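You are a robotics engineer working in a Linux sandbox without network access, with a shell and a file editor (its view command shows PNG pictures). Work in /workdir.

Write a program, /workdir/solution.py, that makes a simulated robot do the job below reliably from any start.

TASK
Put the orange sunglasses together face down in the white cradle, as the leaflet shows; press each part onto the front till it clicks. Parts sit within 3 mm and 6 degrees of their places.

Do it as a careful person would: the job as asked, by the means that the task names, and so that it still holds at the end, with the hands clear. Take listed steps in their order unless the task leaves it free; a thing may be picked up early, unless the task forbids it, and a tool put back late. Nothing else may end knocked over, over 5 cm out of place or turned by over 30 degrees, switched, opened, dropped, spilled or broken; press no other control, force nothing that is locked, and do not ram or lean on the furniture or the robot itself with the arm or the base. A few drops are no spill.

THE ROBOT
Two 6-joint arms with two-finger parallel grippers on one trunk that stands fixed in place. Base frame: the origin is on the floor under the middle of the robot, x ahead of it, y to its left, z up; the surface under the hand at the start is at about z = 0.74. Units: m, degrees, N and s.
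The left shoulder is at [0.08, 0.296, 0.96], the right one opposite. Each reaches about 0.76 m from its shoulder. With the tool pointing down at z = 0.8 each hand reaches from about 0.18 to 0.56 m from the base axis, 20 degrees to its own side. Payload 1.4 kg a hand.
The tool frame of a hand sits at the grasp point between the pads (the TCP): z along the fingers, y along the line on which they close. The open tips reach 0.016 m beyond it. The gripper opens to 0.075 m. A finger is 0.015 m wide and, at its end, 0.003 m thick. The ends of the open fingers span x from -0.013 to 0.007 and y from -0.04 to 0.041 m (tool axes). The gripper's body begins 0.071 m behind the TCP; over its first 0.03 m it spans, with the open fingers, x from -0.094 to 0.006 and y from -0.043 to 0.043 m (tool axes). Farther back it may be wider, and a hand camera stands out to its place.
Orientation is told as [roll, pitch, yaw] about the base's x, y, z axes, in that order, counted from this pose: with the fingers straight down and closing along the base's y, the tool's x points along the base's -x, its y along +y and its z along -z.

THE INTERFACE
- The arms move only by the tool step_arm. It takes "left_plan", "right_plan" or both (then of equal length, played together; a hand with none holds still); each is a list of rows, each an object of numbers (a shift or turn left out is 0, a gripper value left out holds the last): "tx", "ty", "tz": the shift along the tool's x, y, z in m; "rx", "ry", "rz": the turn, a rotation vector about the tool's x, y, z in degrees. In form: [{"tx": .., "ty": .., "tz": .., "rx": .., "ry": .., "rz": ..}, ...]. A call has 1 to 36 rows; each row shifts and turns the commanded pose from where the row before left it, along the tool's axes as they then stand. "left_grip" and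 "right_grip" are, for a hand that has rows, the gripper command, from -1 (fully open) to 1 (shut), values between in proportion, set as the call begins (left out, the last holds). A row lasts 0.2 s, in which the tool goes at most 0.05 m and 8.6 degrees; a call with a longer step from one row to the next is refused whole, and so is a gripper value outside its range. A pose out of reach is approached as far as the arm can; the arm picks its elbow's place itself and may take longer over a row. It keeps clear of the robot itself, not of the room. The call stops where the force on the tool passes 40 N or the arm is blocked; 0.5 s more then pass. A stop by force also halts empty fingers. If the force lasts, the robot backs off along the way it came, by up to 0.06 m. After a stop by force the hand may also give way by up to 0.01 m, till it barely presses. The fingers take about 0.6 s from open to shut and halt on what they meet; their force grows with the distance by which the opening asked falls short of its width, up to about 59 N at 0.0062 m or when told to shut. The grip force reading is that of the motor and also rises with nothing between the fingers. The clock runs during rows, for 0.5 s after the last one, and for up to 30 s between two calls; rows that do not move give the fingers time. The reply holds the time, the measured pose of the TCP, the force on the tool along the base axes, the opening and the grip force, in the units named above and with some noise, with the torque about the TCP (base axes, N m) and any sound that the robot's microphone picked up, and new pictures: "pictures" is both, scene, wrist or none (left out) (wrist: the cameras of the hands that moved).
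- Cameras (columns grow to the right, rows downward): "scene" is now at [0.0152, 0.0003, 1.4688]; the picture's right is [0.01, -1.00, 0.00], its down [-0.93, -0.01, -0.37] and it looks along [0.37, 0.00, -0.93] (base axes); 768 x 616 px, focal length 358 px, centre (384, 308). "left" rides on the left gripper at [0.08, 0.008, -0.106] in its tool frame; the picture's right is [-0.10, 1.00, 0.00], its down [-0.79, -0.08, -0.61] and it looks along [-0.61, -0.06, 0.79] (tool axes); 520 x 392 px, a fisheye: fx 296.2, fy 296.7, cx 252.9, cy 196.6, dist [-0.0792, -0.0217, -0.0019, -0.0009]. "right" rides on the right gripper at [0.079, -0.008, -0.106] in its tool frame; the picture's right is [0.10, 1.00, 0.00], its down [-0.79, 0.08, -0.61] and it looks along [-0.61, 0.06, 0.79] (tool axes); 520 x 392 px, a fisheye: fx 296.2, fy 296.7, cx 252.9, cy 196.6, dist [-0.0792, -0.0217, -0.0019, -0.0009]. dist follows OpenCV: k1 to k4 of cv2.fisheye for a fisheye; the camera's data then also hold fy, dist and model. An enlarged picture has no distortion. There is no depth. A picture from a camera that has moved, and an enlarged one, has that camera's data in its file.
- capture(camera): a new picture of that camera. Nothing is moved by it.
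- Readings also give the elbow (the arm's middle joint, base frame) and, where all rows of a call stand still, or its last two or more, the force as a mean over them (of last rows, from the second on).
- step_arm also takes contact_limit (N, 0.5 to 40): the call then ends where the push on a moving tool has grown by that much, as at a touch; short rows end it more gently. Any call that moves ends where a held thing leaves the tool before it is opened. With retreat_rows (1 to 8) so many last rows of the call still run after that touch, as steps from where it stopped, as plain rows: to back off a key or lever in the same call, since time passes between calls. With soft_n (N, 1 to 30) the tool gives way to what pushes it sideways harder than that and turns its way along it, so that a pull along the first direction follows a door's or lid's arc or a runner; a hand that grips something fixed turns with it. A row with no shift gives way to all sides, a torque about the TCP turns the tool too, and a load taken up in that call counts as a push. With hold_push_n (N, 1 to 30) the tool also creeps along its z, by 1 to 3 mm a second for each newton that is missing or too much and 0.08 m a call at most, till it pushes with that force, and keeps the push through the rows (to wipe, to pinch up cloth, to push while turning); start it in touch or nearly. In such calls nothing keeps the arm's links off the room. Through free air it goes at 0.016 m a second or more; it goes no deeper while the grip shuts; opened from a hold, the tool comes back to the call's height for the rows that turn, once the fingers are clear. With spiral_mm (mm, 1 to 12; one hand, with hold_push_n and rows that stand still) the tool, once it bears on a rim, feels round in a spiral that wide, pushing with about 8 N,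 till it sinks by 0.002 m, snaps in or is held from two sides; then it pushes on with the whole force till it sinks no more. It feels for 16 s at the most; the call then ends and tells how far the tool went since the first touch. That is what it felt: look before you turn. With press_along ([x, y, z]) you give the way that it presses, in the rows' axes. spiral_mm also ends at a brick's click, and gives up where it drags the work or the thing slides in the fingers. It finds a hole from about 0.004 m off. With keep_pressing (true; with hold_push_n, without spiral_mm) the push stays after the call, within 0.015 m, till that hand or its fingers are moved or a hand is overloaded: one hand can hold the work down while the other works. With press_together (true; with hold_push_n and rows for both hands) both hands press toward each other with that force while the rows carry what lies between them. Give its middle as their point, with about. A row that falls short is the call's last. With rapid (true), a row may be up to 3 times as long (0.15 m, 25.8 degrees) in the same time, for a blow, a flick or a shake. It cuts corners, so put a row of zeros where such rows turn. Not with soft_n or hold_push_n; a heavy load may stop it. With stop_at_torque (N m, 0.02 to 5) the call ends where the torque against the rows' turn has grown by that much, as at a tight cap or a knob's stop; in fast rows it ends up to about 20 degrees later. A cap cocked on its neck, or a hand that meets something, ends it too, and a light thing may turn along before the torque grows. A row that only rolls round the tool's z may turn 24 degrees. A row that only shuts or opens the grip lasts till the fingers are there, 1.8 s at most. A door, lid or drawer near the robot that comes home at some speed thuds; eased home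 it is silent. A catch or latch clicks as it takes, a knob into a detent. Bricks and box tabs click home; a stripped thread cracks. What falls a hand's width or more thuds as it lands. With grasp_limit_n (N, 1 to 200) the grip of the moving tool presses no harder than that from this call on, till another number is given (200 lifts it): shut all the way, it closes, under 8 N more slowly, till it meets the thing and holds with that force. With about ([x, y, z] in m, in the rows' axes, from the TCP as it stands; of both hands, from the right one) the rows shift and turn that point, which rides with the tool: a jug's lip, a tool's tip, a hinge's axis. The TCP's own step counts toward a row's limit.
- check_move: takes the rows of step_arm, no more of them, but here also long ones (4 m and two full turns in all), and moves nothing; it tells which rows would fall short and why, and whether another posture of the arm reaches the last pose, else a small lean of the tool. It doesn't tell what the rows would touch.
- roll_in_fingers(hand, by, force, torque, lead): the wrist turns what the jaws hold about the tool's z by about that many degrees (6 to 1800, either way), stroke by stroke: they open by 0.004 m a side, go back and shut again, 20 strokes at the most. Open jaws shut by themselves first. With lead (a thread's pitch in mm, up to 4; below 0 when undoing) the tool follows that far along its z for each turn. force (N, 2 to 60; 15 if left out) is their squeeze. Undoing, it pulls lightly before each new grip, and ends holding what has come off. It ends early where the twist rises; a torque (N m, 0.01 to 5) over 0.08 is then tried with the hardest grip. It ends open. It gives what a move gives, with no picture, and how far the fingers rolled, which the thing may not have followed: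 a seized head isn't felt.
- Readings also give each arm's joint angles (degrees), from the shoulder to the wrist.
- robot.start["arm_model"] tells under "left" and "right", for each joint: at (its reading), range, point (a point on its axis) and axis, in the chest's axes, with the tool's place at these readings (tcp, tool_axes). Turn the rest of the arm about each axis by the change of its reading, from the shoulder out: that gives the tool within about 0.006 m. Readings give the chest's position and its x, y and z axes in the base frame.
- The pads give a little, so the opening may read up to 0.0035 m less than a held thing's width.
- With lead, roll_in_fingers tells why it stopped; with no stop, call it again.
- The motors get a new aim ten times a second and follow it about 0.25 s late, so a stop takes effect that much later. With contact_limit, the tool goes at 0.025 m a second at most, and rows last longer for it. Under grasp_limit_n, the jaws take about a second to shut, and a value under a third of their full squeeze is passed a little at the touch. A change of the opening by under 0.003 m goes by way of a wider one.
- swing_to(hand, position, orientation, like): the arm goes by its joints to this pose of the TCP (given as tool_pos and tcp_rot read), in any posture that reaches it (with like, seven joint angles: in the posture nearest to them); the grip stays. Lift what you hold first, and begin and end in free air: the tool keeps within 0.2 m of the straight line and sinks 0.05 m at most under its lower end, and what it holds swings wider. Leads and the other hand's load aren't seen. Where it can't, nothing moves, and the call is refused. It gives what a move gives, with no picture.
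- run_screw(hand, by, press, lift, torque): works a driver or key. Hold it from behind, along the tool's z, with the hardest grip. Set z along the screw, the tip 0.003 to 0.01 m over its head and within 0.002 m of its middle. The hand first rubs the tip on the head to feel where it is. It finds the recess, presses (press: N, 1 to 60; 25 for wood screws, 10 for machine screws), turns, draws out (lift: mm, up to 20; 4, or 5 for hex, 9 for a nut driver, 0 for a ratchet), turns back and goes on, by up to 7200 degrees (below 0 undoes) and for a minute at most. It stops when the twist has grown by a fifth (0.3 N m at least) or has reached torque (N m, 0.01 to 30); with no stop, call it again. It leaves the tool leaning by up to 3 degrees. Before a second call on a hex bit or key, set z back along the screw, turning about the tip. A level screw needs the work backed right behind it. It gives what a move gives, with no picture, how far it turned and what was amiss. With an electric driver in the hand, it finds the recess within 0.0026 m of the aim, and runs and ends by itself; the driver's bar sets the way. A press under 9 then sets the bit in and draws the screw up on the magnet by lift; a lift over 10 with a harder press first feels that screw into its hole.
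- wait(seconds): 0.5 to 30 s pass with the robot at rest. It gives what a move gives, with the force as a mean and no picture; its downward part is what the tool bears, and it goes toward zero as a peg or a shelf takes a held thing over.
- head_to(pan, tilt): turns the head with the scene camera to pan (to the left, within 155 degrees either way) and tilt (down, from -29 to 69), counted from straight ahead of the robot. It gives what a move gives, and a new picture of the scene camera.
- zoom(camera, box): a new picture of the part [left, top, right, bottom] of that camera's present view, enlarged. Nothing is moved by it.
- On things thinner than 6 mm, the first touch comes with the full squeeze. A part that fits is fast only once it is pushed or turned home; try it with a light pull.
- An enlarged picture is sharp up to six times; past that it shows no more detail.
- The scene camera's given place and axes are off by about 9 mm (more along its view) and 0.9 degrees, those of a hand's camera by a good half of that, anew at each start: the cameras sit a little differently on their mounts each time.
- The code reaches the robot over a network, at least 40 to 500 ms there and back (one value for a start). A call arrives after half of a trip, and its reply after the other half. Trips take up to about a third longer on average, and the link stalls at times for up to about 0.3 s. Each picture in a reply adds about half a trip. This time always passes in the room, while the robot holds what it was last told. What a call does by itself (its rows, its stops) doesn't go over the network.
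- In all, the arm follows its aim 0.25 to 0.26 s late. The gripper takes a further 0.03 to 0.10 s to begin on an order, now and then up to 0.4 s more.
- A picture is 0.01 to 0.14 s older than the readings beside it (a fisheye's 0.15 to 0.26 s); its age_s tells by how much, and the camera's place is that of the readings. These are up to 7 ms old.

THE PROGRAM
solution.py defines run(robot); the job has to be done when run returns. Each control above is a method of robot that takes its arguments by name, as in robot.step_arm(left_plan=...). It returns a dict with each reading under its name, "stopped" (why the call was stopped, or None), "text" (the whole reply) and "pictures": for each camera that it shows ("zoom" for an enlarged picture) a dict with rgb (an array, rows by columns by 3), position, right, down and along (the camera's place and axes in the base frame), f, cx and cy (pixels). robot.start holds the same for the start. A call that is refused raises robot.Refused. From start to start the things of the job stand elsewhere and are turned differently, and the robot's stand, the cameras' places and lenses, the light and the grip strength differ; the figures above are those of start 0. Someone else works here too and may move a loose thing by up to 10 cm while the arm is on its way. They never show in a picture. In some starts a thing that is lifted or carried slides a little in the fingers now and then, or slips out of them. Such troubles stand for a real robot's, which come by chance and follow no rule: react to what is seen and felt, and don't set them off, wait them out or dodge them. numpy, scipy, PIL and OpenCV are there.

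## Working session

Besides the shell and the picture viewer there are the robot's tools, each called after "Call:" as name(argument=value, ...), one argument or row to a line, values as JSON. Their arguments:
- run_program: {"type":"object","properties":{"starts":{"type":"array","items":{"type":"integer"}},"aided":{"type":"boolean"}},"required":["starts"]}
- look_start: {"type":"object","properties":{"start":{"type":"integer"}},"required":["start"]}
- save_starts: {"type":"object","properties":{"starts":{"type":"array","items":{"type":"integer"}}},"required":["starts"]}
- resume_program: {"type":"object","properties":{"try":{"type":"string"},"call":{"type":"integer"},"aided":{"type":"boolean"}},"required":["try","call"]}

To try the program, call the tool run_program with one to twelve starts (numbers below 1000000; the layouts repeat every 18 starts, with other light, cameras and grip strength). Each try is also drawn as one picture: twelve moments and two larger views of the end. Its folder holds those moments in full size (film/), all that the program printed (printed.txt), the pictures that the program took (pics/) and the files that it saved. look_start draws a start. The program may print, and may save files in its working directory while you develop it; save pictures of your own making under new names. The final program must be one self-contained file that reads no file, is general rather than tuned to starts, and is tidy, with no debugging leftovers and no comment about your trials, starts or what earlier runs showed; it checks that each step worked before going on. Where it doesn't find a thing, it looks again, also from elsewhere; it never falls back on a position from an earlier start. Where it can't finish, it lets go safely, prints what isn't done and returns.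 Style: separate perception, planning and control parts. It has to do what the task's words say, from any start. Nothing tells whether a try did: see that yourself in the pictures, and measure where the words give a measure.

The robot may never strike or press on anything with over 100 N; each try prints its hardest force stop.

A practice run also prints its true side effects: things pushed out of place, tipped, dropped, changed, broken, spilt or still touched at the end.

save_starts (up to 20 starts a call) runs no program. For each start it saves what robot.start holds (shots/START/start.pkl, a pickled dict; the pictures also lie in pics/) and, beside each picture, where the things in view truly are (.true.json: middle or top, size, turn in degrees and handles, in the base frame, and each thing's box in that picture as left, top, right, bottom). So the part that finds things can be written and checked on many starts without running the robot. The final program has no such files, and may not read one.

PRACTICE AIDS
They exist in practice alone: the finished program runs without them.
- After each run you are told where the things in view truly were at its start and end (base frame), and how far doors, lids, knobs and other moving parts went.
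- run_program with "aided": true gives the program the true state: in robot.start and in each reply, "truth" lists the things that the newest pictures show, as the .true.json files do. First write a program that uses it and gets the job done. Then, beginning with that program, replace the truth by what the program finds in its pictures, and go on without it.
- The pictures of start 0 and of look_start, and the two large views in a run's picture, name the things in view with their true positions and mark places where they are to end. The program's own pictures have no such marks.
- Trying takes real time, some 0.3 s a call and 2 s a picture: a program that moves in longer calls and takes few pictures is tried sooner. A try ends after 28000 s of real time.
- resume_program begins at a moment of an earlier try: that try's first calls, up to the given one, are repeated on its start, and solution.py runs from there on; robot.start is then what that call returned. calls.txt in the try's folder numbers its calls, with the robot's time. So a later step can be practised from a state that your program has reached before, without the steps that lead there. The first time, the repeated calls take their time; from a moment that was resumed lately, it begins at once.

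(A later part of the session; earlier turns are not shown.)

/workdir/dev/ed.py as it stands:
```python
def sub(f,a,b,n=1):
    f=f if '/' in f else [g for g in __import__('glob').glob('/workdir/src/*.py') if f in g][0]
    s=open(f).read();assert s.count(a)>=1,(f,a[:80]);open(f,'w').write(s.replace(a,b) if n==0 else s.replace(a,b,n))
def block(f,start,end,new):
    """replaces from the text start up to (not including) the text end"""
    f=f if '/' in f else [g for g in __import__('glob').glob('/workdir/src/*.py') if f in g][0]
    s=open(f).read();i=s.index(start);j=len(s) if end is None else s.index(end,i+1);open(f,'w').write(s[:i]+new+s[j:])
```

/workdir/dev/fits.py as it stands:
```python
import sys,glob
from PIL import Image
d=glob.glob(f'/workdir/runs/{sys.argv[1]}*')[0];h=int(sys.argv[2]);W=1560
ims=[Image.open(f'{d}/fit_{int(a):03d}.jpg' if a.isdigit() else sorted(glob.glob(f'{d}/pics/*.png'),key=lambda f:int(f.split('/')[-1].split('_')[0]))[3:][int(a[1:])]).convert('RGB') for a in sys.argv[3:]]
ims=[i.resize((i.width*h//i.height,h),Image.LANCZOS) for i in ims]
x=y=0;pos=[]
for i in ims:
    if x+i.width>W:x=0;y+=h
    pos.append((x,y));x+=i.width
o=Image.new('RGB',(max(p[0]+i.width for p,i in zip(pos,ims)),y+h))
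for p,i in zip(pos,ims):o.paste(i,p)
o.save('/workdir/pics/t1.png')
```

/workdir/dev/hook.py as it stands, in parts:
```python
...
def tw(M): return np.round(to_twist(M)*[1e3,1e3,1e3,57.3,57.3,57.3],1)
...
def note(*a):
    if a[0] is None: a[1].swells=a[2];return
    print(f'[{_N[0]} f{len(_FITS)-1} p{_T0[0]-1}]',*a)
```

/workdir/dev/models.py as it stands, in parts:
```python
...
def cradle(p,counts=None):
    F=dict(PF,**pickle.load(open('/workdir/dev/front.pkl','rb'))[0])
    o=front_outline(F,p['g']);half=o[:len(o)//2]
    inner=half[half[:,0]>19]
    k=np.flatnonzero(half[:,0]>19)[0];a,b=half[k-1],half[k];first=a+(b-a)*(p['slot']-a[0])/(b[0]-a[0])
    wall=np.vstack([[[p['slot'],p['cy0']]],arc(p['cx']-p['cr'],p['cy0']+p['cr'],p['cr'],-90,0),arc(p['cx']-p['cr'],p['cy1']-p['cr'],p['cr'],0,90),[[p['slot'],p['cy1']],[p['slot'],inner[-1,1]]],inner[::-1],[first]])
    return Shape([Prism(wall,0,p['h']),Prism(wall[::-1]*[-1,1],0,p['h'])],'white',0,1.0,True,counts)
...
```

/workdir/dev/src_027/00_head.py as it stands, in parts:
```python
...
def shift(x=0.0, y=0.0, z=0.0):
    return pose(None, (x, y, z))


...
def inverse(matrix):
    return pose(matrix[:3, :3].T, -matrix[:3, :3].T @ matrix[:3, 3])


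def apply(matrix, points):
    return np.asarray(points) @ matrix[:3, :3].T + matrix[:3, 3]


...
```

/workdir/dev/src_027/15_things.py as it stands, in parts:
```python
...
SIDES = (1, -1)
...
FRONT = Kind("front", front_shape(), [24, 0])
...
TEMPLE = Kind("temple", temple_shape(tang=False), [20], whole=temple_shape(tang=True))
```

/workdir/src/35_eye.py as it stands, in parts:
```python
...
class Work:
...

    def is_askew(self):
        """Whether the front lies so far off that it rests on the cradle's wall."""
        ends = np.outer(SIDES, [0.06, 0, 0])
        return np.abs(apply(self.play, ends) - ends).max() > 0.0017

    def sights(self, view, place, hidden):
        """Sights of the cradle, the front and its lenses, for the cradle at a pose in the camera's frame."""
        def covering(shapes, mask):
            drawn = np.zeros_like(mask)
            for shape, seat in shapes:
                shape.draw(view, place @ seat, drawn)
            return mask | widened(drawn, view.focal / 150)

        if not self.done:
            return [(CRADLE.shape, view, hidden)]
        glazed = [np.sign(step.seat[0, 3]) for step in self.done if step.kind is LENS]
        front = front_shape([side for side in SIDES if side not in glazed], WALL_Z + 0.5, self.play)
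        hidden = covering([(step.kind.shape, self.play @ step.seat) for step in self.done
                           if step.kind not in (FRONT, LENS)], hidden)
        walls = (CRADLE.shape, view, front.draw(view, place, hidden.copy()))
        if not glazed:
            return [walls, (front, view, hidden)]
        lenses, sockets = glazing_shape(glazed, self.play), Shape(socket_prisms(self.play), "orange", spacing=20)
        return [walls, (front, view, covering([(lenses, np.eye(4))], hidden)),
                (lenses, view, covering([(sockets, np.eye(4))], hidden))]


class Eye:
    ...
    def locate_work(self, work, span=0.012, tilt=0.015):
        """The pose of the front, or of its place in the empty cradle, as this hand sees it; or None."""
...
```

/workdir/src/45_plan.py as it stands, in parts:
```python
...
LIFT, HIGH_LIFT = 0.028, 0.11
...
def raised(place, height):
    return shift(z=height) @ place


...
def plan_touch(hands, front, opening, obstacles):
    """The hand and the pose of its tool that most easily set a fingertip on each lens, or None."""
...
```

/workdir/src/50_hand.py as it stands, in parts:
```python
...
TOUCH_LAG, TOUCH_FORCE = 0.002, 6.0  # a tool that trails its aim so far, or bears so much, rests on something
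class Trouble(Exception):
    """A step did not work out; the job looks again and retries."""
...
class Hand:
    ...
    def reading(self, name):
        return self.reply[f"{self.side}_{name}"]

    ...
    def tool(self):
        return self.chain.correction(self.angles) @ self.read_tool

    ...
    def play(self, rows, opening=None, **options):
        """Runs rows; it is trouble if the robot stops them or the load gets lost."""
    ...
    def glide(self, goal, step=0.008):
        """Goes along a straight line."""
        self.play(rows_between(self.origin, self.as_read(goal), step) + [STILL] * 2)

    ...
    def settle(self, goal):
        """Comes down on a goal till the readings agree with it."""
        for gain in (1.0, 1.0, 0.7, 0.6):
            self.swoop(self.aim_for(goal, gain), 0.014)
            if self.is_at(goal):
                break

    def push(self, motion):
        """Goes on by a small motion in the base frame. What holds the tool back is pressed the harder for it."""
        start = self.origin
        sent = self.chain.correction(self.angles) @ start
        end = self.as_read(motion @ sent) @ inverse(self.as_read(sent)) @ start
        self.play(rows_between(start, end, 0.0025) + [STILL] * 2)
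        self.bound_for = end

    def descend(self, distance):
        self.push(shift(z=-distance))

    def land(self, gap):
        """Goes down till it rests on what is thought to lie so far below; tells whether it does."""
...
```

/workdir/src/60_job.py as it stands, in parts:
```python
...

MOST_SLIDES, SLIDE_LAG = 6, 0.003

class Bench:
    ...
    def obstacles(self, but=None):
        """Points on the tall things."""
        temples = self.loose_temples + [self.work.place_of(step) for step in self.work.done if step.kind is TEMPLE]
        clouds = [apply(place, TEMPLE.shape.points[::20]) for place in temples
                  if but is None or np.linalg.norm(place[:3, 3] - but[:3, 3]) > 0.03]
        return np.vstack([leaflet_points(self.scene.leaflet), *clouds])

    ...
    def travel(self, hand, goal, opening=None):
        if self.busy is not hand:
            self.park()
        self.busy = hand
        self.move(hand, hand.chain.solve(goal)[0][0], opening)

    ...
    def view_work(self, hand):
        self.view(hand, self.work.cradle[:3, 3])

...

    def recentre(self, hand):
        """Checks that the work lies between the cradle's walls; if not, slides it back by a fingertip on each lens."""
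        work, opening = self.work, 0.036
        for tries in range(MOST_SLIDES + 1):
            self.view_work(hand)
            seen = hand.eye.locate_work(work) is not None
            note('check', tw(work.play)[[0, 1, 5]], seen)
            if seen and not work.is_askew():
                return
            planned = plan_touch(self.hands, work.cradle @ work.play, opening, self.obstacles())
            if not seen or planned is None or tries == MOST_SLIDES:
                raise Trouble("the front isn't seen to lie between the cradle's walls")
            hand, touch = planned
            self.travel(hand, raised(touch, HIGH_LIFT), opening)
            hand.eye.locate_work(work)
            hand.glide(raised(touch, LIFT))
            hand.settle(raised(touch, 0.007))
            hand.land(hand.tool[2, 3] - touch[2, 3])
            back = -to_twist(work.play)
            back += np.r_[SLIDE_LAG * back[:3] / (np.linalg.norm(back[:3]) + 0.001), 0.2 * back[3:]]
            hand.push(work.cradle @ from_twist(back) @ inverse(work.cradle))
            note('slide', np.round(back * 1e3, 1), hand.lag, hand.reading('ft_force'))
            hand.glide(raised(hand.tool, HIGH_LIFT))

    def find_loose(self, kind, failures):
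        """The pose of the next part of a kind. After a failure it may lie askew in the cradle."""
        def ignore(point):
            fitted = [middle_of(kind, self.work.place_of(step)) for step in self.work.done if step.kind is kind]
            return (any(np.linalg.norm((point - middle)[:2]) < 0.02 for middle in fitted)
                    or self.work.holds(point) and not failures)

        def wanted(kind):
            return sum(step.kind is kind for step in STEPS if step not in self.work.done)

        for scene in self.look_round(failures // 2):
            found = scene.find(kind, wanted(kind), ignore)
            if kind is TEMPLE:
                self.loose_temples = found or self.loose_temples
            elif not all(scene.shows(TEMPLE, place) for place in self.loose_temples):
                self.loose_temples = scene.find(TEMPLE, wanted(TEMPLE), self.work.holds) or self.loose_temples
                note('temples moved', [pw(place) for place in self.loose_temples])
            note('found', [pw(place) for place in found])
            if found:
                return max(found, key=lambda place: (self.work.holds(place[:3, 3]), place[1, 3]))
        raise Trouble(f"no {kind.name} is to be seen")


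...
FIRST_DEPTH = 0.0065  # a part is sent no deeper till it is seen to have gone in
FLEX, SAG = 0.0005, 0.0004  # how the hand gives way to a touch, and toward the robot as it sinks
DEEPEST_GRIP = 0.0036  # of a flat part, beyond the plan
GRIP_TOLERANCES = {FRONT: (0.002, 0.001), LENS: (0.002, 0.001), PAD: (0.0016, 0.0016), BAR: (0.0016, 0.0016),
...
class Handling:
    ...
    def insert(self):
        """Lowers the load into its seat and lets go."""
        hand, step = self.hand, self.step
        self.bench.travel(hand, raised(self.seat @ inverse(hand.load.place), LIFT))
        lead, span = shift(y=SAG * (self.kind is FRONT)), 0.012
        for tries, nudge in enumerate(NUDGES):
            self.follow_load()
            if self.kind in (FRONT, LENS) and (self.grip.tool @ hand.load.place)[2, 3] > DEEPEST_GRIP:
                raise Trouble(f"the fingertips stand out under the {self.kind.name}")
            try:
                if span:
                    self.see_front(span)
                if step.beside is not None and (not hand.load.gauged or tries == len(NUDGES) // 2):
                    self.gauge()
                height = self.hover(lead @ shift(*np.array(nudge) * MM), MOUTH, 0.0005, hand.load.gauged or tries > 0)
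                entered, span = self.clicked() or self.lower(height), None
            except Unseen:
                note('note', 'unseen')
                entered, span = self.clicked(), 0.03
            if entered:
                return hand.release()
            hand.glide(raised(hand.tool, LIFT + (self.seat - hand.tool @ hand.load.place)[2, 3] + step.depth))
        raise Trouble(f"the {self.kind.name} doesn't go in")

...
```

```bash
cd /workdir && python3 dev/brief.py 028; grep -E "check|slide|land" runs/028_start7/log.txt | cut -c1-200 | head -70
```

```text
##### 028_start58
 [33 f16] front left 0 0 0 : ssssL(-0.1,-0.6,1.1)  3x(-0.7,1.1,7.5) 1x(-0.8,0.7,1.9) 
 [61 f32] right lens left 0 -90 0 : sssL(0.2,0.,1.)  5x(-0.7,0.3,4.) D3.8 F7! 
 [99 f68] left lens left 0 -90 0 : sssL(1.1,-0.,0.6)  2x(-0.2,0.3,4.7) D3.6 F7! check [2.  9.6 2.7] True slide [ -2.5 -12.2  -0.   -0.   -0.  -57.2] 0.003381793351960316 [4.2, 0.0, 13.7] check [2.  4.2 1.2] True slide [ -3.1  -6.4  -0.   -0.   -0.  -25.3] 0.0034203598194620932 [4.3, -1.2, 12.2] check [1.5 2.6 0.4] True slide [-2.7 -4.5 -0.  -0.  -0.  -9.4] 0.0018350036783522095 [4.7, -2.3, 6.9] check [-0.5 -0.6  0. ] True 
 [160 f125] left temple left 45 0 37 : sssL(-0.4,0.2,-0.4)  1x(-0.9,2.2,15.9)  1x(1.5,7.8,10.1) G-1.1  2x(0.3,0.3,11.6) D0.1 1x(0.8,0.5,3.2) P4 P13! 
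 [194 f160] right temple right 20 0 14 : sssL(0.3,-0.3,-0.4)  3x(0.,-0.7,13.2)  1x(0.1,-0.9,11.7) G-2.7  3x(-0.2,0.4,11.7) D3.2 1x(1.1,-0.2,7.2)  5x(-0.6,0.1,11.3) D2.0 1x(-0.9,0.2,5.2) P2 P8! check [0.2 0.1 0.5] True 
   A part popped out and was not heard to click in again.
   END frame front [0.41, 0.101, 0.769] -89.0 0
   END sun lens [0.408, 0.066, 0.767] 90.0 0
   END sun lens [0.407, 0.135, 0.767] -89.0 0
   END nose pad [0.348, -0.143, 0.746] 25.0 0
   END brow bar [0.547, 0.054, 0.746] 73.0 0
   END temple arm [0.413, 0.168, 0.836] -88.0 0
   END temple arm [0.414, 0.033, 0.836] -90.0 0
##### 028_start7
 [39 f19] front left 25 0 18 : sssL(-0.,0.8,2.5)  3x(-0.2,-0.3,4.9) 1x(0.1,0.,2.1) 
 [65 f34] right lens left 25 -90 27 : sssL(-0.6,0.,0.2)  8x(-1.8,0.2,4.2) D3.7 F6! 
 [109 f84] left lens left 0 90 14 : sssL(0.1,0.1,-0.1)  3x(0.,-0.,4.5) D3.5 F8! check [13.7 15.8  3.5] True slide [-15.  -17.8  -0.   -0.   -0.  -73.6] 0.0031116417569866384 [4.4, -4.2, 3.6] check [5.1 4.3 0.8] True slide [ -6.4  -5.7  -0.   -0.   -0.  -21.4] 0.0035077643568047767 [1.3, -3.2, 10.2] check [3.3 1.8 1.5] True slide [ -5.3  -2.7  -0.   -0.   -0.  -34.4] 0.0036284084019330143 [1.6, -2.7, 8.5] check [2.8 1.  1.2] True slide [ -4.8  -1.8  -0.   -0.   -0.  -26.5] 0.0035086442738747614 [0.2, -2.6, 11.1] check [2.9 1.3 1.1] True slide [ -4.8  -2.1  -0.   -0.   -0.  -20.7] 0.003353154315279494 [1.0, -1.5, 10.0] check [2.8 1.3 1.1] True slide [ -4.6  -2.2  -0.   -0.   -0.  -20.8] 0.002360689757605283 [0.8, -1.8, 8.1] check [2.3 1.1 1. ] True 
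 [202 f168] left temple right 55 0 38 : ssssL(0.2,-0.8,0.6)  2x(1.2,1.5,14.9)  1x(-1.3,4.4,9.5) G-0.5  7x(0.1,-1.1,10.6) D1.2 1x(-0.6,-1.1,4.2) P2 P6! 
 [250 f229] right temple right 30 0 21 : ssssL(-0.5,1.2,-1.1)  1x(0.5,-2.6,16.8)  1x(0.7,-2.7,9.3) G-0.3  8x(-1.4,-0.3,13.1) D5.9 1x(-2.,1.7,10.3) G-1.3  6x(-0.7,-0.2,10.7) D5.2 1x(-0.9,1.7,9.1)  2x(-0.3,0.,13.) D4.9 1x(-0.5,2.3,9.4) G-0.4  8x(0.5,-0.5,10.6) D2.5 1x(0.1,-1.9,6.3) P2 P3! check [-2.8 11.6  6.7] True slide [   2.8  -14.5   -0.    -0.    -0.  -142.6] 0.003324165381097033 [4.5, -1.4, 4.4] check [-0.2 10.1  7. ] True slide [   0.5  -13.9   -0.    -0.    -0.  -147. ] 0.003349367822195526 [3.8, -2.2, 5.0] check [-0.1  6.7  5.7] True slide [   0.5  -10.2   -0.    -0.    -0.  -121.2] 0.003519150287175421 [2.4, -2.0, 4.6] check [0.1 3.8 3.7] True slide [ -0.2  -6.5  -0.   -0.   -0.  -76.1] 0.0031952486691974036 [1.1, -0.8, 7.7] check [0.8 3.7 3. ] True slide [ -1.3  -6.3  -0.   -0.   -0.  -63.8] 0.0034918340610518017 [0.8, -1.8, 7.0] check [0.9 3.5 2.7] True slide [ -1.5  -5.8  -0.   -0.   -0.  -57.5] 0.003776751150316837 [2.8, -2.9, 7.4] check [0.8 2.4 2.1] True 
   Stopped, as the front isn't seen to lie between the cradle's walls. Not fitted: nothing.
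   END frame front [0.512, 0.05, 0.771] -88.0 3
   END sun lens [0.51, 0.015, 0.769] 92.0 3
   END sun lens [0.508, 0.084, 0.768] 93.0 3
   END nose pad [0.608, -0.051, 0.746] -75.0 0
   END brow bar [0.419, -0.011, 0.746] 122.0 0
   END temple arm [0.509, 0.117, 0.838] -86.0 3
   END temple arm [0.514, -0.018, 0.839] -88.0 3
[57 f30 p31] land 2.7 [-1.5, 0.2, 7.0]
[141 f115 p63] check [13.7 15.8  3.5] True
[147 f119 p64] land 3.1 [-1.3, 1.9, 7.2]
[148 f119 p64] slide [-15.  -17.8  -0.   -0.   -0.  -73.6] 0.0031116417569866384 [4.4, -4.2, 3.6]
[151 f126 p65] check [5.1 4.3 0.8] True
[157 f130 p66] land 4.3 [0.0, -0.8, 10.9]
[158 f130 p66] slide [ -6.4  -5.7  -0.   -0.   -0.  -21.4] 0.0035077643568047767 [1.3, -3.2, 10.2]
[161 f134 p67] check [3.3 1.8 1.5] True
[167 f138 p68] land 3.8 [-2.3, 0.4, 8.2]
[168 f138 p68] slide [ -5.3  -2.7  -0.   -0.   -0.  -34.4] 0.0036284084019330143 [1.6, -2.7, 8.5]
[171 f142 p69] check [2.8 1.  1.2] True
[176 f146 p70] land 3.5 [-2.8, 0.8, 10.4]
[177 f146 p70] slide [ -4.8  -1.8  -0.   -0.   -0.  -26.5] 0.0035086442738747614 [0.2, -2.6, 11.1]
[180 f150 p71] check [2.9 1.3 1.1] True
[185 f154 p72] land 3.3 [-4.0, 1.5, 10.5]
[186 f154 p72] slide [ -4.8  -2.1  -0.   -0.   -0.  -20.7] 0.003353154315279494 [1.0, -1.5, 10.0]
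[189 f158 p73] check [2.8 1.3 1.1] True
[194 f162 p74] land 2.6 [-1.7, -0.6, 8.3]
[195 f162 p74] slide [ -4.6  -2.2  -0.   -0.   -0.  -20.8] 0.002360689757605283 [0.8, -1.8, 8.1]
[198 f166 p75] check [2.3 1.1 1. ] True
[222 f190 p87] land 3.7 [-0.5, -0.7, 3.7]
[267 f247 p108] land 2.8 [-0.5, 0.7, 9.7]
[340 f376 p143] check [-2.8 11.6  6.7] True
[347 f380 p144] land 3.5 [-0.7, -0.3, 7.8]
[348 f380 p144] slide [   2.8  -14.5   -0.    -0.    -0.  -142.6] 0.003324165381097033 [4.5, -1.4, 4.4]
[351 f386 p145] check [-0.2 10.1  7. ] True
[358 f390 p146] land 3.7 [-0.2, -1.0, 8.7]
[359 f390 p146] slide [   0.5  -13.9   -0.    -0.    -0.  -147. ] 0.003349367822195526 [3.8, -2.2, 5.0]
[362 f396 p147] check [-0.1  6.7  5.7] True
[369 f400 p148] land 3.1 [-2.3, 0.4, 11.1]
[370 f400 p148] slide [   0.5  -10.2   -0.    -0.    -0.  -121.2] 0.003519150287175421 [2.4, -2.0, 4.6]
[373 f406 p149] check [0.1 3.8 3.7] True
[378 f410 p150] land 3.5 [-4.4, 3.0, 8.7]
[379 f410 p150] slide [ -0.2  -6.5  -0.   -0.   -0.  -76.1] 0.0031952486691974036 [1.1, -0.8, 7.7]
[382 f414 p151] check [0.8 3.7 3. ] True
[388 f418 p152] land 3.6 [1.5, -2.6, 8.3]
[389 f418 p152] slide [ -1.3  -6.3  -0.   -0.   -0.  -63.8] 0.0034918340610518017 [0.8, -1.8, 7.0]
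[392 f422 p153] check [0.9 3.5 2.7] True
[398 f426 p154] land 3.8 [0.3, -0.2, 7.2]
[399 f426 p154] slide [ -1.5  -5.8  -0.   -0.   -0.  -57.5] 0.003776751150316837 [2.8, -2.9, 7.4]
[402 f430 p155] check [0.8 2.4 2.1] True
```

```bash
cd /workdir && cat > /tmp/e3.py <<'EOF'
exec(open('/workdir/dev/ed.py').read())
block('60_job.py','    def recentre(self','    def find_loose(','''    def recentre(self, hand):
        """Checks that the work lies between the cradle's walls, and slides it back if it doesn't."""
        for tries in range(MOST_SLIDES + 1):
            self.view_work(hand)
            seen = any(hand.eye.locate_work(self.work, span) is not None for span in (0.012, 0.03))
            note('check', tw(self.work.play)[[0, 1, 5]], seen)
            if seen and self.work.offset() < ASKEW:
                return
            if seen and tries < MOST_SLIDES:
                self.slide_work()
            hand = self.busy if seen else self.hands[self.hands[0] is hand]
        raise Trouble("the front isn't seen to lie between the cradle's walls")

    def slide_work(self):
        """Sets a fingertip on each lens and steers the work toward the middle of the cradle."""
        work, opening = self.work, 0.036
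        planned = plan_touch(self.hands, work.cradle @ work.play, opening, self.obstacles())
        if planned is None:
            raise Trouble("the lenses are out of reach")
        hand, touch = planned
        self.travel(hand, raised(touch, HIGH_LIFT), opening)
        hand.glide(raised(touch, LIFT))
        hand.settle(raised(touch, 0.007))
        hand.land(hand.tool[2, 3] - touch[2, 3])
        for _ in range(7):
            if hand.eye.locate_work(work) is None or work.offset() < 0.0008:
                break
            if hand.lag < TOUCH_LAG + 0.001:
                hand.descend(0.0015)
            hand.push(work.cradle @ inverse(work.play) @ inverse(work.cradle))
            note('slide', tw(work.play)[[0, 1, 5]], round(hand.lag * 1e3, 1), hand.reading('ft_force')[2])
        hand.glide(raised(hand.tool, HIGH_LIFT))

''')
sub('60_job.py','MOST_SLIDES, SLIDE_LAG = 6, 0.003','MOST_SLIDES = 4\nASKEW = 0.0017  # a front that lies so far off rests on the cradle\'s wall')
block('35_eye.py','    def is_askew(','    def sights(','''    def offset(self):
        """How far the ends of the front are from the middle of their play."""
        ends = np.outer(SIDES, [0.06, 0, 0])
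        return np.abs(apply(self.play, ends) - ends).max()

''')
sub('60_job.py','''lead, span = shift(y=SAG * (self.kind is FRONT)), 0.012''','''lead, span = shift(y=LEADS.get(self.kind, 0.0)), 0.012''')
sub('60_job.py','''FLEX, SAG = 0.0005, 0.0004  # how the hand gives way to a touch, and toward the robot as it sinks
''','''FLEX = 0.0005  # how the hand gives way to a touch
LEADS = {FRONT: 0.0004, TEMPLE: -0.0004}  # an upright hand drifts back as it sinks, a leaning one skids ahead
''')
EOF
python3 /tmp/e3.py; ./build.sh
```

```text
2060 solution.py
```

Call:
run_program(
  starts=[29,30,31,32,33,34],
)

```text
start 29: the program ran to its end; ended at 731 s after 365 calls; force stops 0; side effects: none; picture: runs/029_start29/film.png
truly, at the start (base frame, m): frame front middle [0.528, 0.248, 0.771], turned -90.0 degrees; sun lens middle [0.424, 0.413, 0.766], turned -99.0 degrees; sun lens middle [0.41, 0.324, 0.766], turned -99.0 degrees; nose pad middle [0.554, 0.13, 0.746], turned 43.0 degrees; brow bar middle [0.322, 0.237, 0.746], turned -169.0 degrees; temple arm middle [0.498, -0.07, 0.82], turned -108.0 degrees; temple arm middle [0.479, -0.127, 0.82], turned -108.0 degrees; lens holder middle [0.417, 0.369, 0.752], turned -99.0 degrees; frame rest middle [0.525, 0.248, 0.752], turned -90.0 degrees; temple holder middle [0.497, -0.102, 0.75], turned -108.0 degrees
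truly, at the end (base frame, m): frame front middle [0.41, 0.099, 0.769], turned -90.0 degrees; sun lens middle [0.407, 0.065, 0.767], turned 89.0 degrees; sun lens middle [0.407, 0.134, 0.767], turned -90.0 degrees; nose pad middle [0.413, 0.1, 0.773], turned -91.0 degrees; brow bar middle [0.433, 0.099, 0.773], turned 90.0 degrees; temple arm middle [0.414, 0.167, 0.836], turned -90.0 degrees; temple arm middle [0.413, 0.032, 0.836], turned -90.0 degrees; lens holder middle [0.417, 0.369, 0.752], turned -99.0 degrees; head block middle [0.367, 0.85, 0.766], turned -90.0 degrees; temple bar middle [0.435, 0.83, 0.748], turned -90.0 degrees

start 30: the program ran to its end; ended at 653 s after 299 calls; force stops 0; side effects: none; picture: runs/029_start30/film.png
truly, at the start (base frame, m): frame front middle [0.446, 0.255, 0.771], turned -122.0 degrees; sun lens middle [0.277, 0.285, 0.766], turned -94.0 degrees; sun lens middle [0.271, 0.195, 0.766], turned -94.0 degrees; nose pad middle [0.22, -0.011, 0.746], turned 178.0 degrees; brow bar middle [0.476, -0.072, 0.746], turned -128.0 degrees; temple arm middle [0.37, -0.153, 0.82], turned -86.0 degrees; temple arm middle [0.374, -0.213, 0.82], turned -86.0 degrees; lens holder middle [0.274, 0.24, 0.752], turned -94.0 degrees; frame rest middle [0.443, 0.256, 0.752], turned -122.0 degrees; leaflet middle [0.659, 0.125, 0.873], turned -95.0 degrees; temple holder middle [0.381, -0.182, 0.75], turned -86.0 degrees
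truly, at the end (base frame, m): frame front middle [0.36, 0.05, 0.769], turned -89.0 degrees; sun lens middle [0.357, 0.016, 0.767], turned 90.0 degrees; sun lens middle [0.356, 0.085, 0.767], turned -90.0 degrees; nose pad middle [0.362, 0.051, 0.773], turned -90.0 degrees; brow bar middle [0.383, 0.051, 0.773], turned -89.0 degrees; temple arm middle [0.362, 0.118, 0.836], turned -89.0 degrees; temple arm middle [0.364, -0.017, 0.836], turned -90.0 degrees; lens holder middle [0.274, 0.24, 0.752], turned -94.0 degrees; head block middle [0.317, 0.8, 0.766], turned -90.0 degrees; temple bar middle [0.385, 0.78, 0.748], turned -90.0 degrees; frame rest middle [0.443, 0.256, 0.752], turned -122.0 degrees; temple holder middle [0.381, -0.182, 0.75], turned -86.0 degrees; temple bar middle [0.439, 0.78, 0.748], turned -90.0 degrees; temple bar middle [0.493, 0.78, 0.748], turned -90.0 degrees

start 31: the program ran to its end; ended at 907 s after 462 calls; force stops 0; side effects: none; picture: runs/029_start31/film.png
truly, at the start (base frame, m): frame front middle [0.519, 0.207, 0.771], turned -80.0 degrees; sun lens middle [0.361, 0.191, 0.766], turned -127.0 degrees; sun lens middle [0.306, 0.119, 0.766], turned -127.0 degrees; nose pad middle [0.345, -0.06, 0.746], turned -49.0 degrees; brow bar middle [0.661, -0.301, 0.746], turned 27.0 degrees; temple arm middle [0.492, -0.185, 0.82], turned -100.0 degrees; temple arm middle [0.481, -0.244, 0.82], turned -100.0 degrees; lens holder middle [0.334, 0.155, 0.752], turned -127.0 degrees; frame rest middle [0.516, 0.207, 0.752], turned -80.0 degrees; temple holder middle [0.495, -0.216, 0.75], turned -100.0 degrees; leaflet middle [0.746, 0.123, 0.873], turned -85.0 degrees
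truly, at the end (base frame, m): frame front middle [0.46, 0.0, 0.769], turned -90.0 degrees; sun lens middle [0.457, -0.034, 0.767], turned 89.0 degrees; sun lens middle [0.457, 0.035, 0.767], turned -89.0 degrees; nose pad middle [0.462, 0.0, 0.773], turned -90.0 degrees; brow bar middle [0.483, 0.0, 0.773], turned 89.0 degrees; temple arm middle [0.464, 0.068, 0.836], turned -92.0 degrees; temple arm middle [0.47, -0.233, 0.82], turned -108.0 degrees; temple bar middle [0.485, 0.73, 0.748], turned -90.0 degrees; lens holder middle [0.326, 0.162, 0.752], turned -145.0 degrees; temple holder middle [0.486, -0.213, 0.75], turned -108.0 degrees

start 32: the program ran to its end; ended at 149 s after 107 calls; force stops 0; side effects: none; picture: runs/029_start32/film.png
truly, at the start (base frame, m): frame front middle [0.463, 0.416, 0.771], turned -102.0 degrees; sun lens middle [0.278, 0.355, 0.766], turned -56.0 degrees; sun lens middle [0.327, 0.28, 0.766], turned -56.0 degrees; nose pad middle [0.254, 0.066, 0.746], turned -107.0 degrees; brow bar middle [0.3, -0.073, 0.746], turned 141.0 degrees; temple arm middle [0.445, -0.052, 0.82], turned -99.0 degrees; temple arm middle [0.436, -0.112, 0.82], turned -99.0 degrees; lens holder middle [0.302, 0.318, 0.752], turned -56.0 degrees; frame rest middle [0.461, 0.417, 0.752], turned -102.0 degrees; temple holder middle [0.45, -0.083, 0.75], turned -99.0 degrees
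truly, at the end (base frame, m): frame front middle [0.414, 0.353, 0.763], turned -90.0 degrees; sun lens middle [0.278, 0.355, 0.766], turned -56.0 degrees; sun lens middle [0.327, 0.28, 0.766], turned -56.0 degrees; nose pad middle [0.254, 0.066, 0.746], turned -107.0 degrees; brow bar middle [0.3, -0.073, 0.746], turned 141.0 degrees; temple arm middle [0.445, -0.052, 0.82], turned -99.0 degrees; temple arm middle [0.436, -0.112, 0.82], turned -99.0 degrees; lens holder middle [0.302, 0.318, 0.752], turned -56.0 degrees; frame rest middle [0.461, 0.417, 0.752], turned -102.0 degrees

start 33: the program ran to its end; ended at 630 s after 319 calls; force stops 0; side effects: none; picture: runs/029_start33/film.png
truly, at the start (base frame, m): frame front middle [0.537, 0.211, 0.771], turned -93.0 degrees; sun lens middle [0.391, 0.308, 0.766], turned -114.0 degrees; sun lens middle [0.354, 0.225, 0.766], turned -114.0 degrees; nose pad middle [0.323, 0.124, 0.746], turned 19.0 degrees; brow bar middle [0.295, -0.02, 0.746], turned -145.0 degrees; temple arm middle [0.499, -0.115, 0.82], turned -73.0 degrees; temple arm middle [0.517, -0.172, 0.82], turned -73.0 degrees; lens holder middle [0.373, 0.266, 0.752], turned -114.0 degrees; frame rest middle [0.534, 0.211, 0.752], turned -93.0 degrees; leaflet middle [0.713, 0.04, 0.873], turned -91.0 degrees; temple holder middle [0.516, -0.141, 0.75], turned -73.0 degrees
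truly, at the end (base frame, m): frame front middle [0.41, 0.05, 0.769], turned -90.0 degrees; sun lens middle [0.407, 0.016, 0.767], turned 90.0 degrees; sun lens middle [0.407, 0.085, 0.767], turned 90.0 degrees; nose pad middle [0.412, 0.051, 0.773], turned -90.0 degrees; brow bar middle [0.433, 0.05, 0.773], turned 90.0 degrees; temple arm middle [0.413, 0.118, 0.836], turned -91.0 degrees; temple arm middle [0.413, -0.017, 0.836], turned -90.0 degrees; lens holder middle [0.373, 0.266, 0.752], turned -114.0 degrees; temple bar middle [0.489, 0.78, 0.748], turned -90.0 degrees

start 34: the program ran to its end; ended at 375 s after 281 calls; force stops 0; side effects: none; picture: runs/029_start34/film.png
truly, at the start (base frame, m): frame front middle [0.507, 0.356, 0.771], turned -59.0 degrees; sun lens middle [0.325, 0.368, 0.766], turned -111.0 degrees; sun lens middle [0.292, 0.284, 0.766], turned -111.0 degrees; nose pad middle [0.473, 0.143, 0.746], turned 61.0 degrees; brow bar middle [0.302, 0.058, 0.746], turned -105.0 degrees; temple arm middle [0.34, -0.064, 0.82], turned -53.0 degrees; temple arm middle [0.376, -0.112, 0.82], turned -53.0 degrees; lens holder middle [0.308, 0.326, 0.752], turned -111.0 degrees; frame rest middle [0.505, 0.354, 0.752], turned -59.0 degrees; temple holder middle [0.365, -0.083, 0.75], turned -53.0 degrees
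truly, at the end (base frame, m): frame front middle [0.41, 0.1, 0.769], turned -90.0 degrees; sun lens middle [0.407, 0.066, 0.767], turned 91.0 degrees; sun lens middle [0.407, 0.135, 0.767], turned 91.0 degrees; nose pad middle [0.473, 0.143, 0.746], turned 61.0 degrees; brow bar middle [0.302, 0.058, 0.746], turned -105.0 degrees; temple arm middle [0.34, -0.064, 0.82], turned -53.0 degrees; temple arm middle [0.376, -0.112, 0.82], turned -53.0 degrees; lens holder middle [0.308, 0.326, 0.752], turned -111.0 degrees; frame rest middle [0.505, 0.354, 0.752], turned -59.0 degrees; head block middle [0.367, 0.85, 0.766], turned -90.0 degrees
```

```bash
cd /workdir && python3 dev/brief.py 029
```

```text
##### 029_start29
 [33 f15] front left 5 0 5 : sssL(-0.,0.,1.5)  2x(-0.2,0.1,7.3) 1x(-0.2,-0.,2.1) G-0.1 5x(0.4,0.7,5.4) D1.4 1x(-0.2,0.1,0.8) front ['-0.3', '-0.2'] 
 [72 f46] right lens left 0 -90 0 : sssL(-0.5,0.1,0.7)  5x(0.2,0.6,5.4) D2.7 F4 P10! 
 [110 f80] left lens left 0 -90 0 : sssssL(-1.4,-0.1,-0.2)  6x(0.3,-0.4,2.6) D1.5 F2 P9! 
 [153 f120] nose pad left 15 180 25 (342.4,-47.2,740.0 yaw 120.0: s** [157 f122] the nose pad is not where it was 
 [163 f123] nose pad left 5 180 20 (342.4,-47.2,740.0 yaw 120.0: ssS-0.6 sssL(-0.2,-1.7,1.) 
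 [186 f129] nose pad left 0 0 0 : ssS2.1 sssL(-0.2,1.6,2.)  2x(-1.7,-0.3,11.2) 1x(-1.6,-0.4,4.8) G1.0 6x(0.9,0.4,6.8) D1.4 1x(-0.5,-0.1,1.1) F2! 
 [236 f185] brow bar left 0 -90 0 : sssssL(1.,0.,0.2)  3x(-0.4,-0.4,10.1) 1x(-0.6,-0.9,4.2) G1.6 4x(0.1,0.2,8.9) D0.9! check [-0.2  0.4  0.2] True 
 [279 f234] left temple left 35 0 26 : sssL(0.1,-0.6,0.5)  2x(-0.4,1.1,11.8)  1x(-0.,1.9,9.1) G-0.1  2x(0.3,0.3,10.3) D0.5 1x(0.5,-0.2,2.9) P4 P12! 
 [315 f273] right temple right 20 0 14 : sssL(-0.3,-0.9,1.6)  2x(-1.5,1.,14.1)  1x(-1.3,0.5,10.8) G-1.8  4x(0.1,0.,12.1) D0.6 1x(-0.4,-0.,3.2) P2! check [1.9 0.6 0. ] True check [ 0.7  0.2 -0.1] True 
##### 029_start30
 [34 f15] front left 0 0 0 : ssssL(-0.1,-0.5,1.)  1x(1.,0.3,6.6) 1x(0.9,-0.3,2.) G0.0 2x(-0.,0.1,4.3) D2.0 1x(0.2,0.8,1.5)  2x(0.1,0.1,4.2) D1.2 1x(0.2,0.8,-0.) front ['0.1', '0.3'] 
 [74 f46] right lens left 0 -90 0 : sssL(-0.1,0.1,0.3)  3x(-0.3,0.3,4.1) D1.6 F4 P11! 
 [108 f72] left lens left 0 -90 0 : ssssL(0.5,0.,0.6)  3x(0.6,0.1,3.6) D1.3 F4 P13! 
 [142 f99] nose pad left 10 0 7 : ssS2.1 ssL(-0.1,1.8,1.5)  2x(0.4,0.6,11.1) 1x(0.9,1.,4.5) G1.3 3x(-0.4,0.2,8.) D1.2! 
 [177 f134] brow bar right 10 90 7 : sssL(0.1,-0.,1.1)  3x(0.3,0.6,11.7) 1x(0.8,0.6,4.2) G1.6 3x(0.3,0.1,8.6) D0.3! check [ 0.9 -0.9  0. ] True 
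 [216 f179] left temple right 30 0 22 : sssL(0.,-0.5,1.4)  1x(-1.4,2.6,13.6)  1x(-1.6,3.6,11.2) G-2.2  2x(0.2,0.3,13.8) D-0.1 1x(0.2,0.3,2.3) P3 P11! 
 [252 f220] right temple right 10 0 7 : sssL(-0.4,-1.3,-0.5)  1x(1.8,2.1,15.3) L(-1.1,4.6,5.) 1x(1.4,7.2,16.6) G-7.6 L(-2.,10.4,-21.6) 4x(0.1,0.5,10.3) D3.2 1x(0.7,-0.2,6.6)  2x(0.1,0.2,12.5) D0.2 1x(-0.9,-0.3,3.3) P0 P6! check [-0.1 -0.4  0.1] True 
##### 029_start31
 [33 f15] front left 15 0 10 : ssssL(-0.,0.3,0.5)  2x(-1.1,-0.,7.5) 1x(-1.3,-0.3,2.2) G-0.2 1x(-0.,-0.5,5.2) D2.4 1x(-0.4,-0.2,1.8)  5x(-0.2,-0.3,3.8) D1.3 1x(0.2,1.,-0.1) front ['0.2', '-0.2'] 
 [81 f52] right lens left 25 -90 18 : sssL(0.8,-0.1,1.2)  4x(0.,0.1,4.5) D2.3 F4 P9! 
 [118 f84] left lens left 10 -90 7 : sssL(1.4,-0.1,-0.4) ** [130 f90] the lens slipped out of the fingers 
 [137 f91] left lens left 10 -90 7 : sssss** [149 f96] the fingers missed the lens 
 [155 f97] left lens right 20 90 14 : sssL(-0.,-0.1,1.5)  2x(-0.1,0.4,5.1) D3.0 F3 P8! 
 [185 f121] nose pad right 15 0 11 : ssS-1.5 ssL(0.1,1.2,1.2)  2x(0.6,-0.1,11.4) 1x(-0.1,1.1,4.4) G1.4 2x(-0.5,0.1,7.7) D1.7 1x(-0.1,-0.2,1.3) 
 [219 f156] brow bar right 30 -90 49 (324.0,0.0,740.0 yaw 60.0: sssL(0.4,-0.1,1.4) 
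 [236 f160] brow bar right 25 90 18 : sssL(-1.,0.1,0.6)  2x(-1.1,0.8,9.5) 1x(-1.8,1.2,6.5) G-0.7 3x(0.4,0.5,10.7) D3.3 1x(0.3,0.2,4.2)  3x(-0.4,0.3,8.5) D4.0 1x(-0.4,-0.,4.1)  6x(0.3,-0.7,8.2) D4.5 1x(-0.4,1.4,5.3) L(-1.1,-0.1,-0.7) 2x(0.1,0.4,10.3) D4.4 1x(0.,-0.7,4.9)  2x(0.2,0.1,10.2) 1x(0.1,0.,5.) G0.8 1x(-0.2,-0.3,8.8) D-0.0! check [-0.1  1.3  0.4] True check [-0.2  1.2  0.4] True 
 [327 f287] left temple right 35 0 24 : sssL(-0.2,-0.,0.5)  2x(0.5,0.5,13.2)  1x(0.,1.3,10.2) G-1.2  2x(0.5,0.3,11.2) D0.4 1x(0.6,0.9,2.3) P1! 
 [361 f326] right temple right 15 0 10 : ** [363 f328] the temple is not where it was 
 [369 f329] right temple right 15 0 10 : ** [371 f331] the temple is not where it was 
 [389 f342] right temple right 15 0 20 : ** [391 f344] the temple is not where it was 
 [397 f345] right temple right 15 0 30 : ** [399 f347] the temple is not where it was 
 [409 f352] right temple left 35 0 27 : sssssL(0.8,-1.4,-1.1)  note unseen  note unseen  note unseen  note unseen  note unseen  note unseen  note unseen  note unseen  note unseen ** [451 f435] the temple doesn't go in 
   Stopped, as the temple doesn't go in. Not fitted: right temple.
##### 029_start32
 [33 f15] front left 0 0 0 : sssL(0.,1.4,-0.2) ** [43 f19] the front slipped out of the fingers ** [62 f29] no front is to be seen ** [77 f39] no front is to be seen ** [92 f49] no front is to be seen ** [107 f59] no front is to be seen 
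   Stopped, as no front is to be seen. Not fitted: front, right lens, left lens, nose pad, brow bar, left temple, right temple.
##### 029_start33
 [33 f15] front left 5 0 6 : sssL(-0.,0.9,0.8)  3x(0.6,-0.6,6.6) 1x(0.5,-0.8,2.9) G-0.9 2x(-0.5,0.2,4.1) D2.8 1x(-0.2,0.,1.9) L(-0.1,-0.2,0.) 2x(-1.2,-0.5,5.6) 1x(-0.7,0.3,2.1) G-0.1 6x(-0.6,-0.3,3.8) D0.0 1x(-0.5,0.3,-0.8) front ['-0.4', '0.1'] 
 [90 f63] right lens left 0 -90 0 : sssL(-0.7,-0.,0.1)  3x(-0.,-0.3,3.1) D1.0 F4! 
 [120 f89] left lens left 0 -90 0 : sssL(-0.1,0.,0.6)  3x(-0.2,-0.4,4.2) D1.6 F4 P8! 
 [153 f115] nose pad right 15 0 13 : ssS0.0 sssL(0.1,-1.8,-0.4)  2x(-0.4,1.5,12.6) 1x(-0.1,1.4,4.5) G1.3 4x(0.2,0.5,8.3) D0.8! 
 [191 f157] brow bar left 0 -90 2 : sssL(0.6,-0.,1.)  2x(0.6,0.4,11.) 1x(-0.,0.1,4.9) G0.9 6x(0.3,0.5,8.5) D1.2! check [-1.1  0.4 -0.2] True 
 [233 f208] left temple right 40 0 28 : ssssL(-0.3,0.4,-1.)  2x(-0.7,0.3,13.7)  1x(0.6,-0.1,9.9) G-0.9  2x(-0.3,-0.3,12.8) D-0.0 1x(0.6,0.2,2.8) P4 P7! 
 [272 f249] right temple right 15 0 10 : ssssL(0.1,0.4,0.9)  1x(0.4,2.7,11.3)  1x(0.1,3.,11.) G-2.0  6x(0.5,-0.7,11.4) D0.3 1x(-0.5,-0.1,3.1) P2 P10! check [ 0.1 -0.2 -0. ] True 
##### 029_start34
 [35 f17] front left 0 0 0 : sssL(0.,-0.2,-0.2)  2x(-0.3,0.3,6.9) 1x(-0.5,-0.1,1.9) G0.1 1x(0.1,-0.4,3.3) D0.5 1x(0.2,0.3,-0.5) front ['0.2', '0.'] 
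 [65 f40] right lens left 0 -90 0 : sssL(1.1,-0.,1.)  3x(0.1,0.3,4.5) D2.1 F4 P10! 
 [97 f66] left lens left 0 -90 0 : sssL(0.1,0.,0.1)  5x(0.4,-0.7,4.9) D1.3 F6! ** [161 f124] no nose pad is to be seen ** [191 f149] no nose pad is to be seen ** [221 f174] no nose pad is to be seen ** [251 f199] no nose pad is to be seen ** [281 f224] no nose pad is to be seen 
   Stopped, as no nose pad is to be seen. Not fitted: nose pad, brow bar, left temple, right temple.
```

```bash
cd /workdir && python3 dev/fits.py 029_start32 390 p17 p18 p19 p20 20 21 22 23 && sed -n '/== front/,$p' runs/029_start32/log.txt | cut -c1-200 | head -20; grep -n "^4[0-6] " runs/029_start32/trace.txt | cut -c1-250
```

```text
[33 f15 p17] == front left lean 0 heading 0 cost 0 False
[35 f16 p18] locate 0.99 727 (440.0,413.7,763.4 yaw -101.6 tilt 0.6)
[35 f16 p18] seen [ -7.8   5.2 -25.    0.7  -0.6   0.7]
[37 f17 p19] locate 0.99 689 (439.7,414.5,763.5 yaw -101.5 tilt 0.7)
[37 f17 p19] seen [ -1.6  -0.4 -15.9  -0.2  -0.2  -0.4]
[39 f18 p20] locate 0.99 656 (439.6,414.5,763.5 yaw -101.6 tilt 0.7)
[39 f18 p20] seen [ 1.1 -0.3 -0.6 -0.2  0.4 -0.3]
[42 f19 p21] load 1.0 0.5 0.0218 [ 0.5  0.1  0.  -0.3  0.  -0. ] [ 0.   1.4 -0.2  0.1 -0.  -0.1]
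[43 f19 p21] TROUBLE the front slipped out of the fingers
[50 f21 p24] found []
[53 f23 p27] found []
[56 f25 p30] found []
[59 f27 p33] found []
[62 f29 p36] found []
[62 f29 p36] TROUBLE no front is to be seen
[65 f31 p39] found []
[68 f33 p42] found []
[71 f35 p45] found []
[74 f37 p48] found []
[77 f39 p51] found []
19:40 step_arm left {'left_plan': 8, 'grasp_limit_n': 40, 'left_grip': 1.0} t 76.2 [0.4573, 0.416, 0.7802] [-0.7, -0.9, 3.3] 0.0218 33.4 None []
20:41 step_arm left {'left_plan': 6} t 78.0 [0.4576, 0.4159, 0.8025] [0.9, -0.1, -2.4] 0.0218 32.9 None []
21:43 step_arm left {'left_plan': 16} t 80.5 [0.4493, 0.291, 0.8225] [-5.2, 1.0, 0.8] 0.0 37.2 stopped in row 9 (left hand): the held thing left the tool; the commanded pose is now the measured one ['stopped in row 9 (left hand): the held thing left 
22:44 step_arm left {'left_plan': 2} t 81.5 [0.4494, 0.2916, 0.8227] [-5.5, 0.6, 0.8] 0.0 37.8 None []
23:45 step_arm left {'left_plan': 4, 'left_grip': 0.11} t 83.1 [0.4492, 0.2919, 0.8226] [-5.7, 0.2, 0.2] 0.033 0.1 None []
24:46 step_arm left {'left_plan': 8} t 85.3 [0.4485, 0.2916, 0.8636] [1.4, 0.8, -1.6] 0.033 0.0 None []
```

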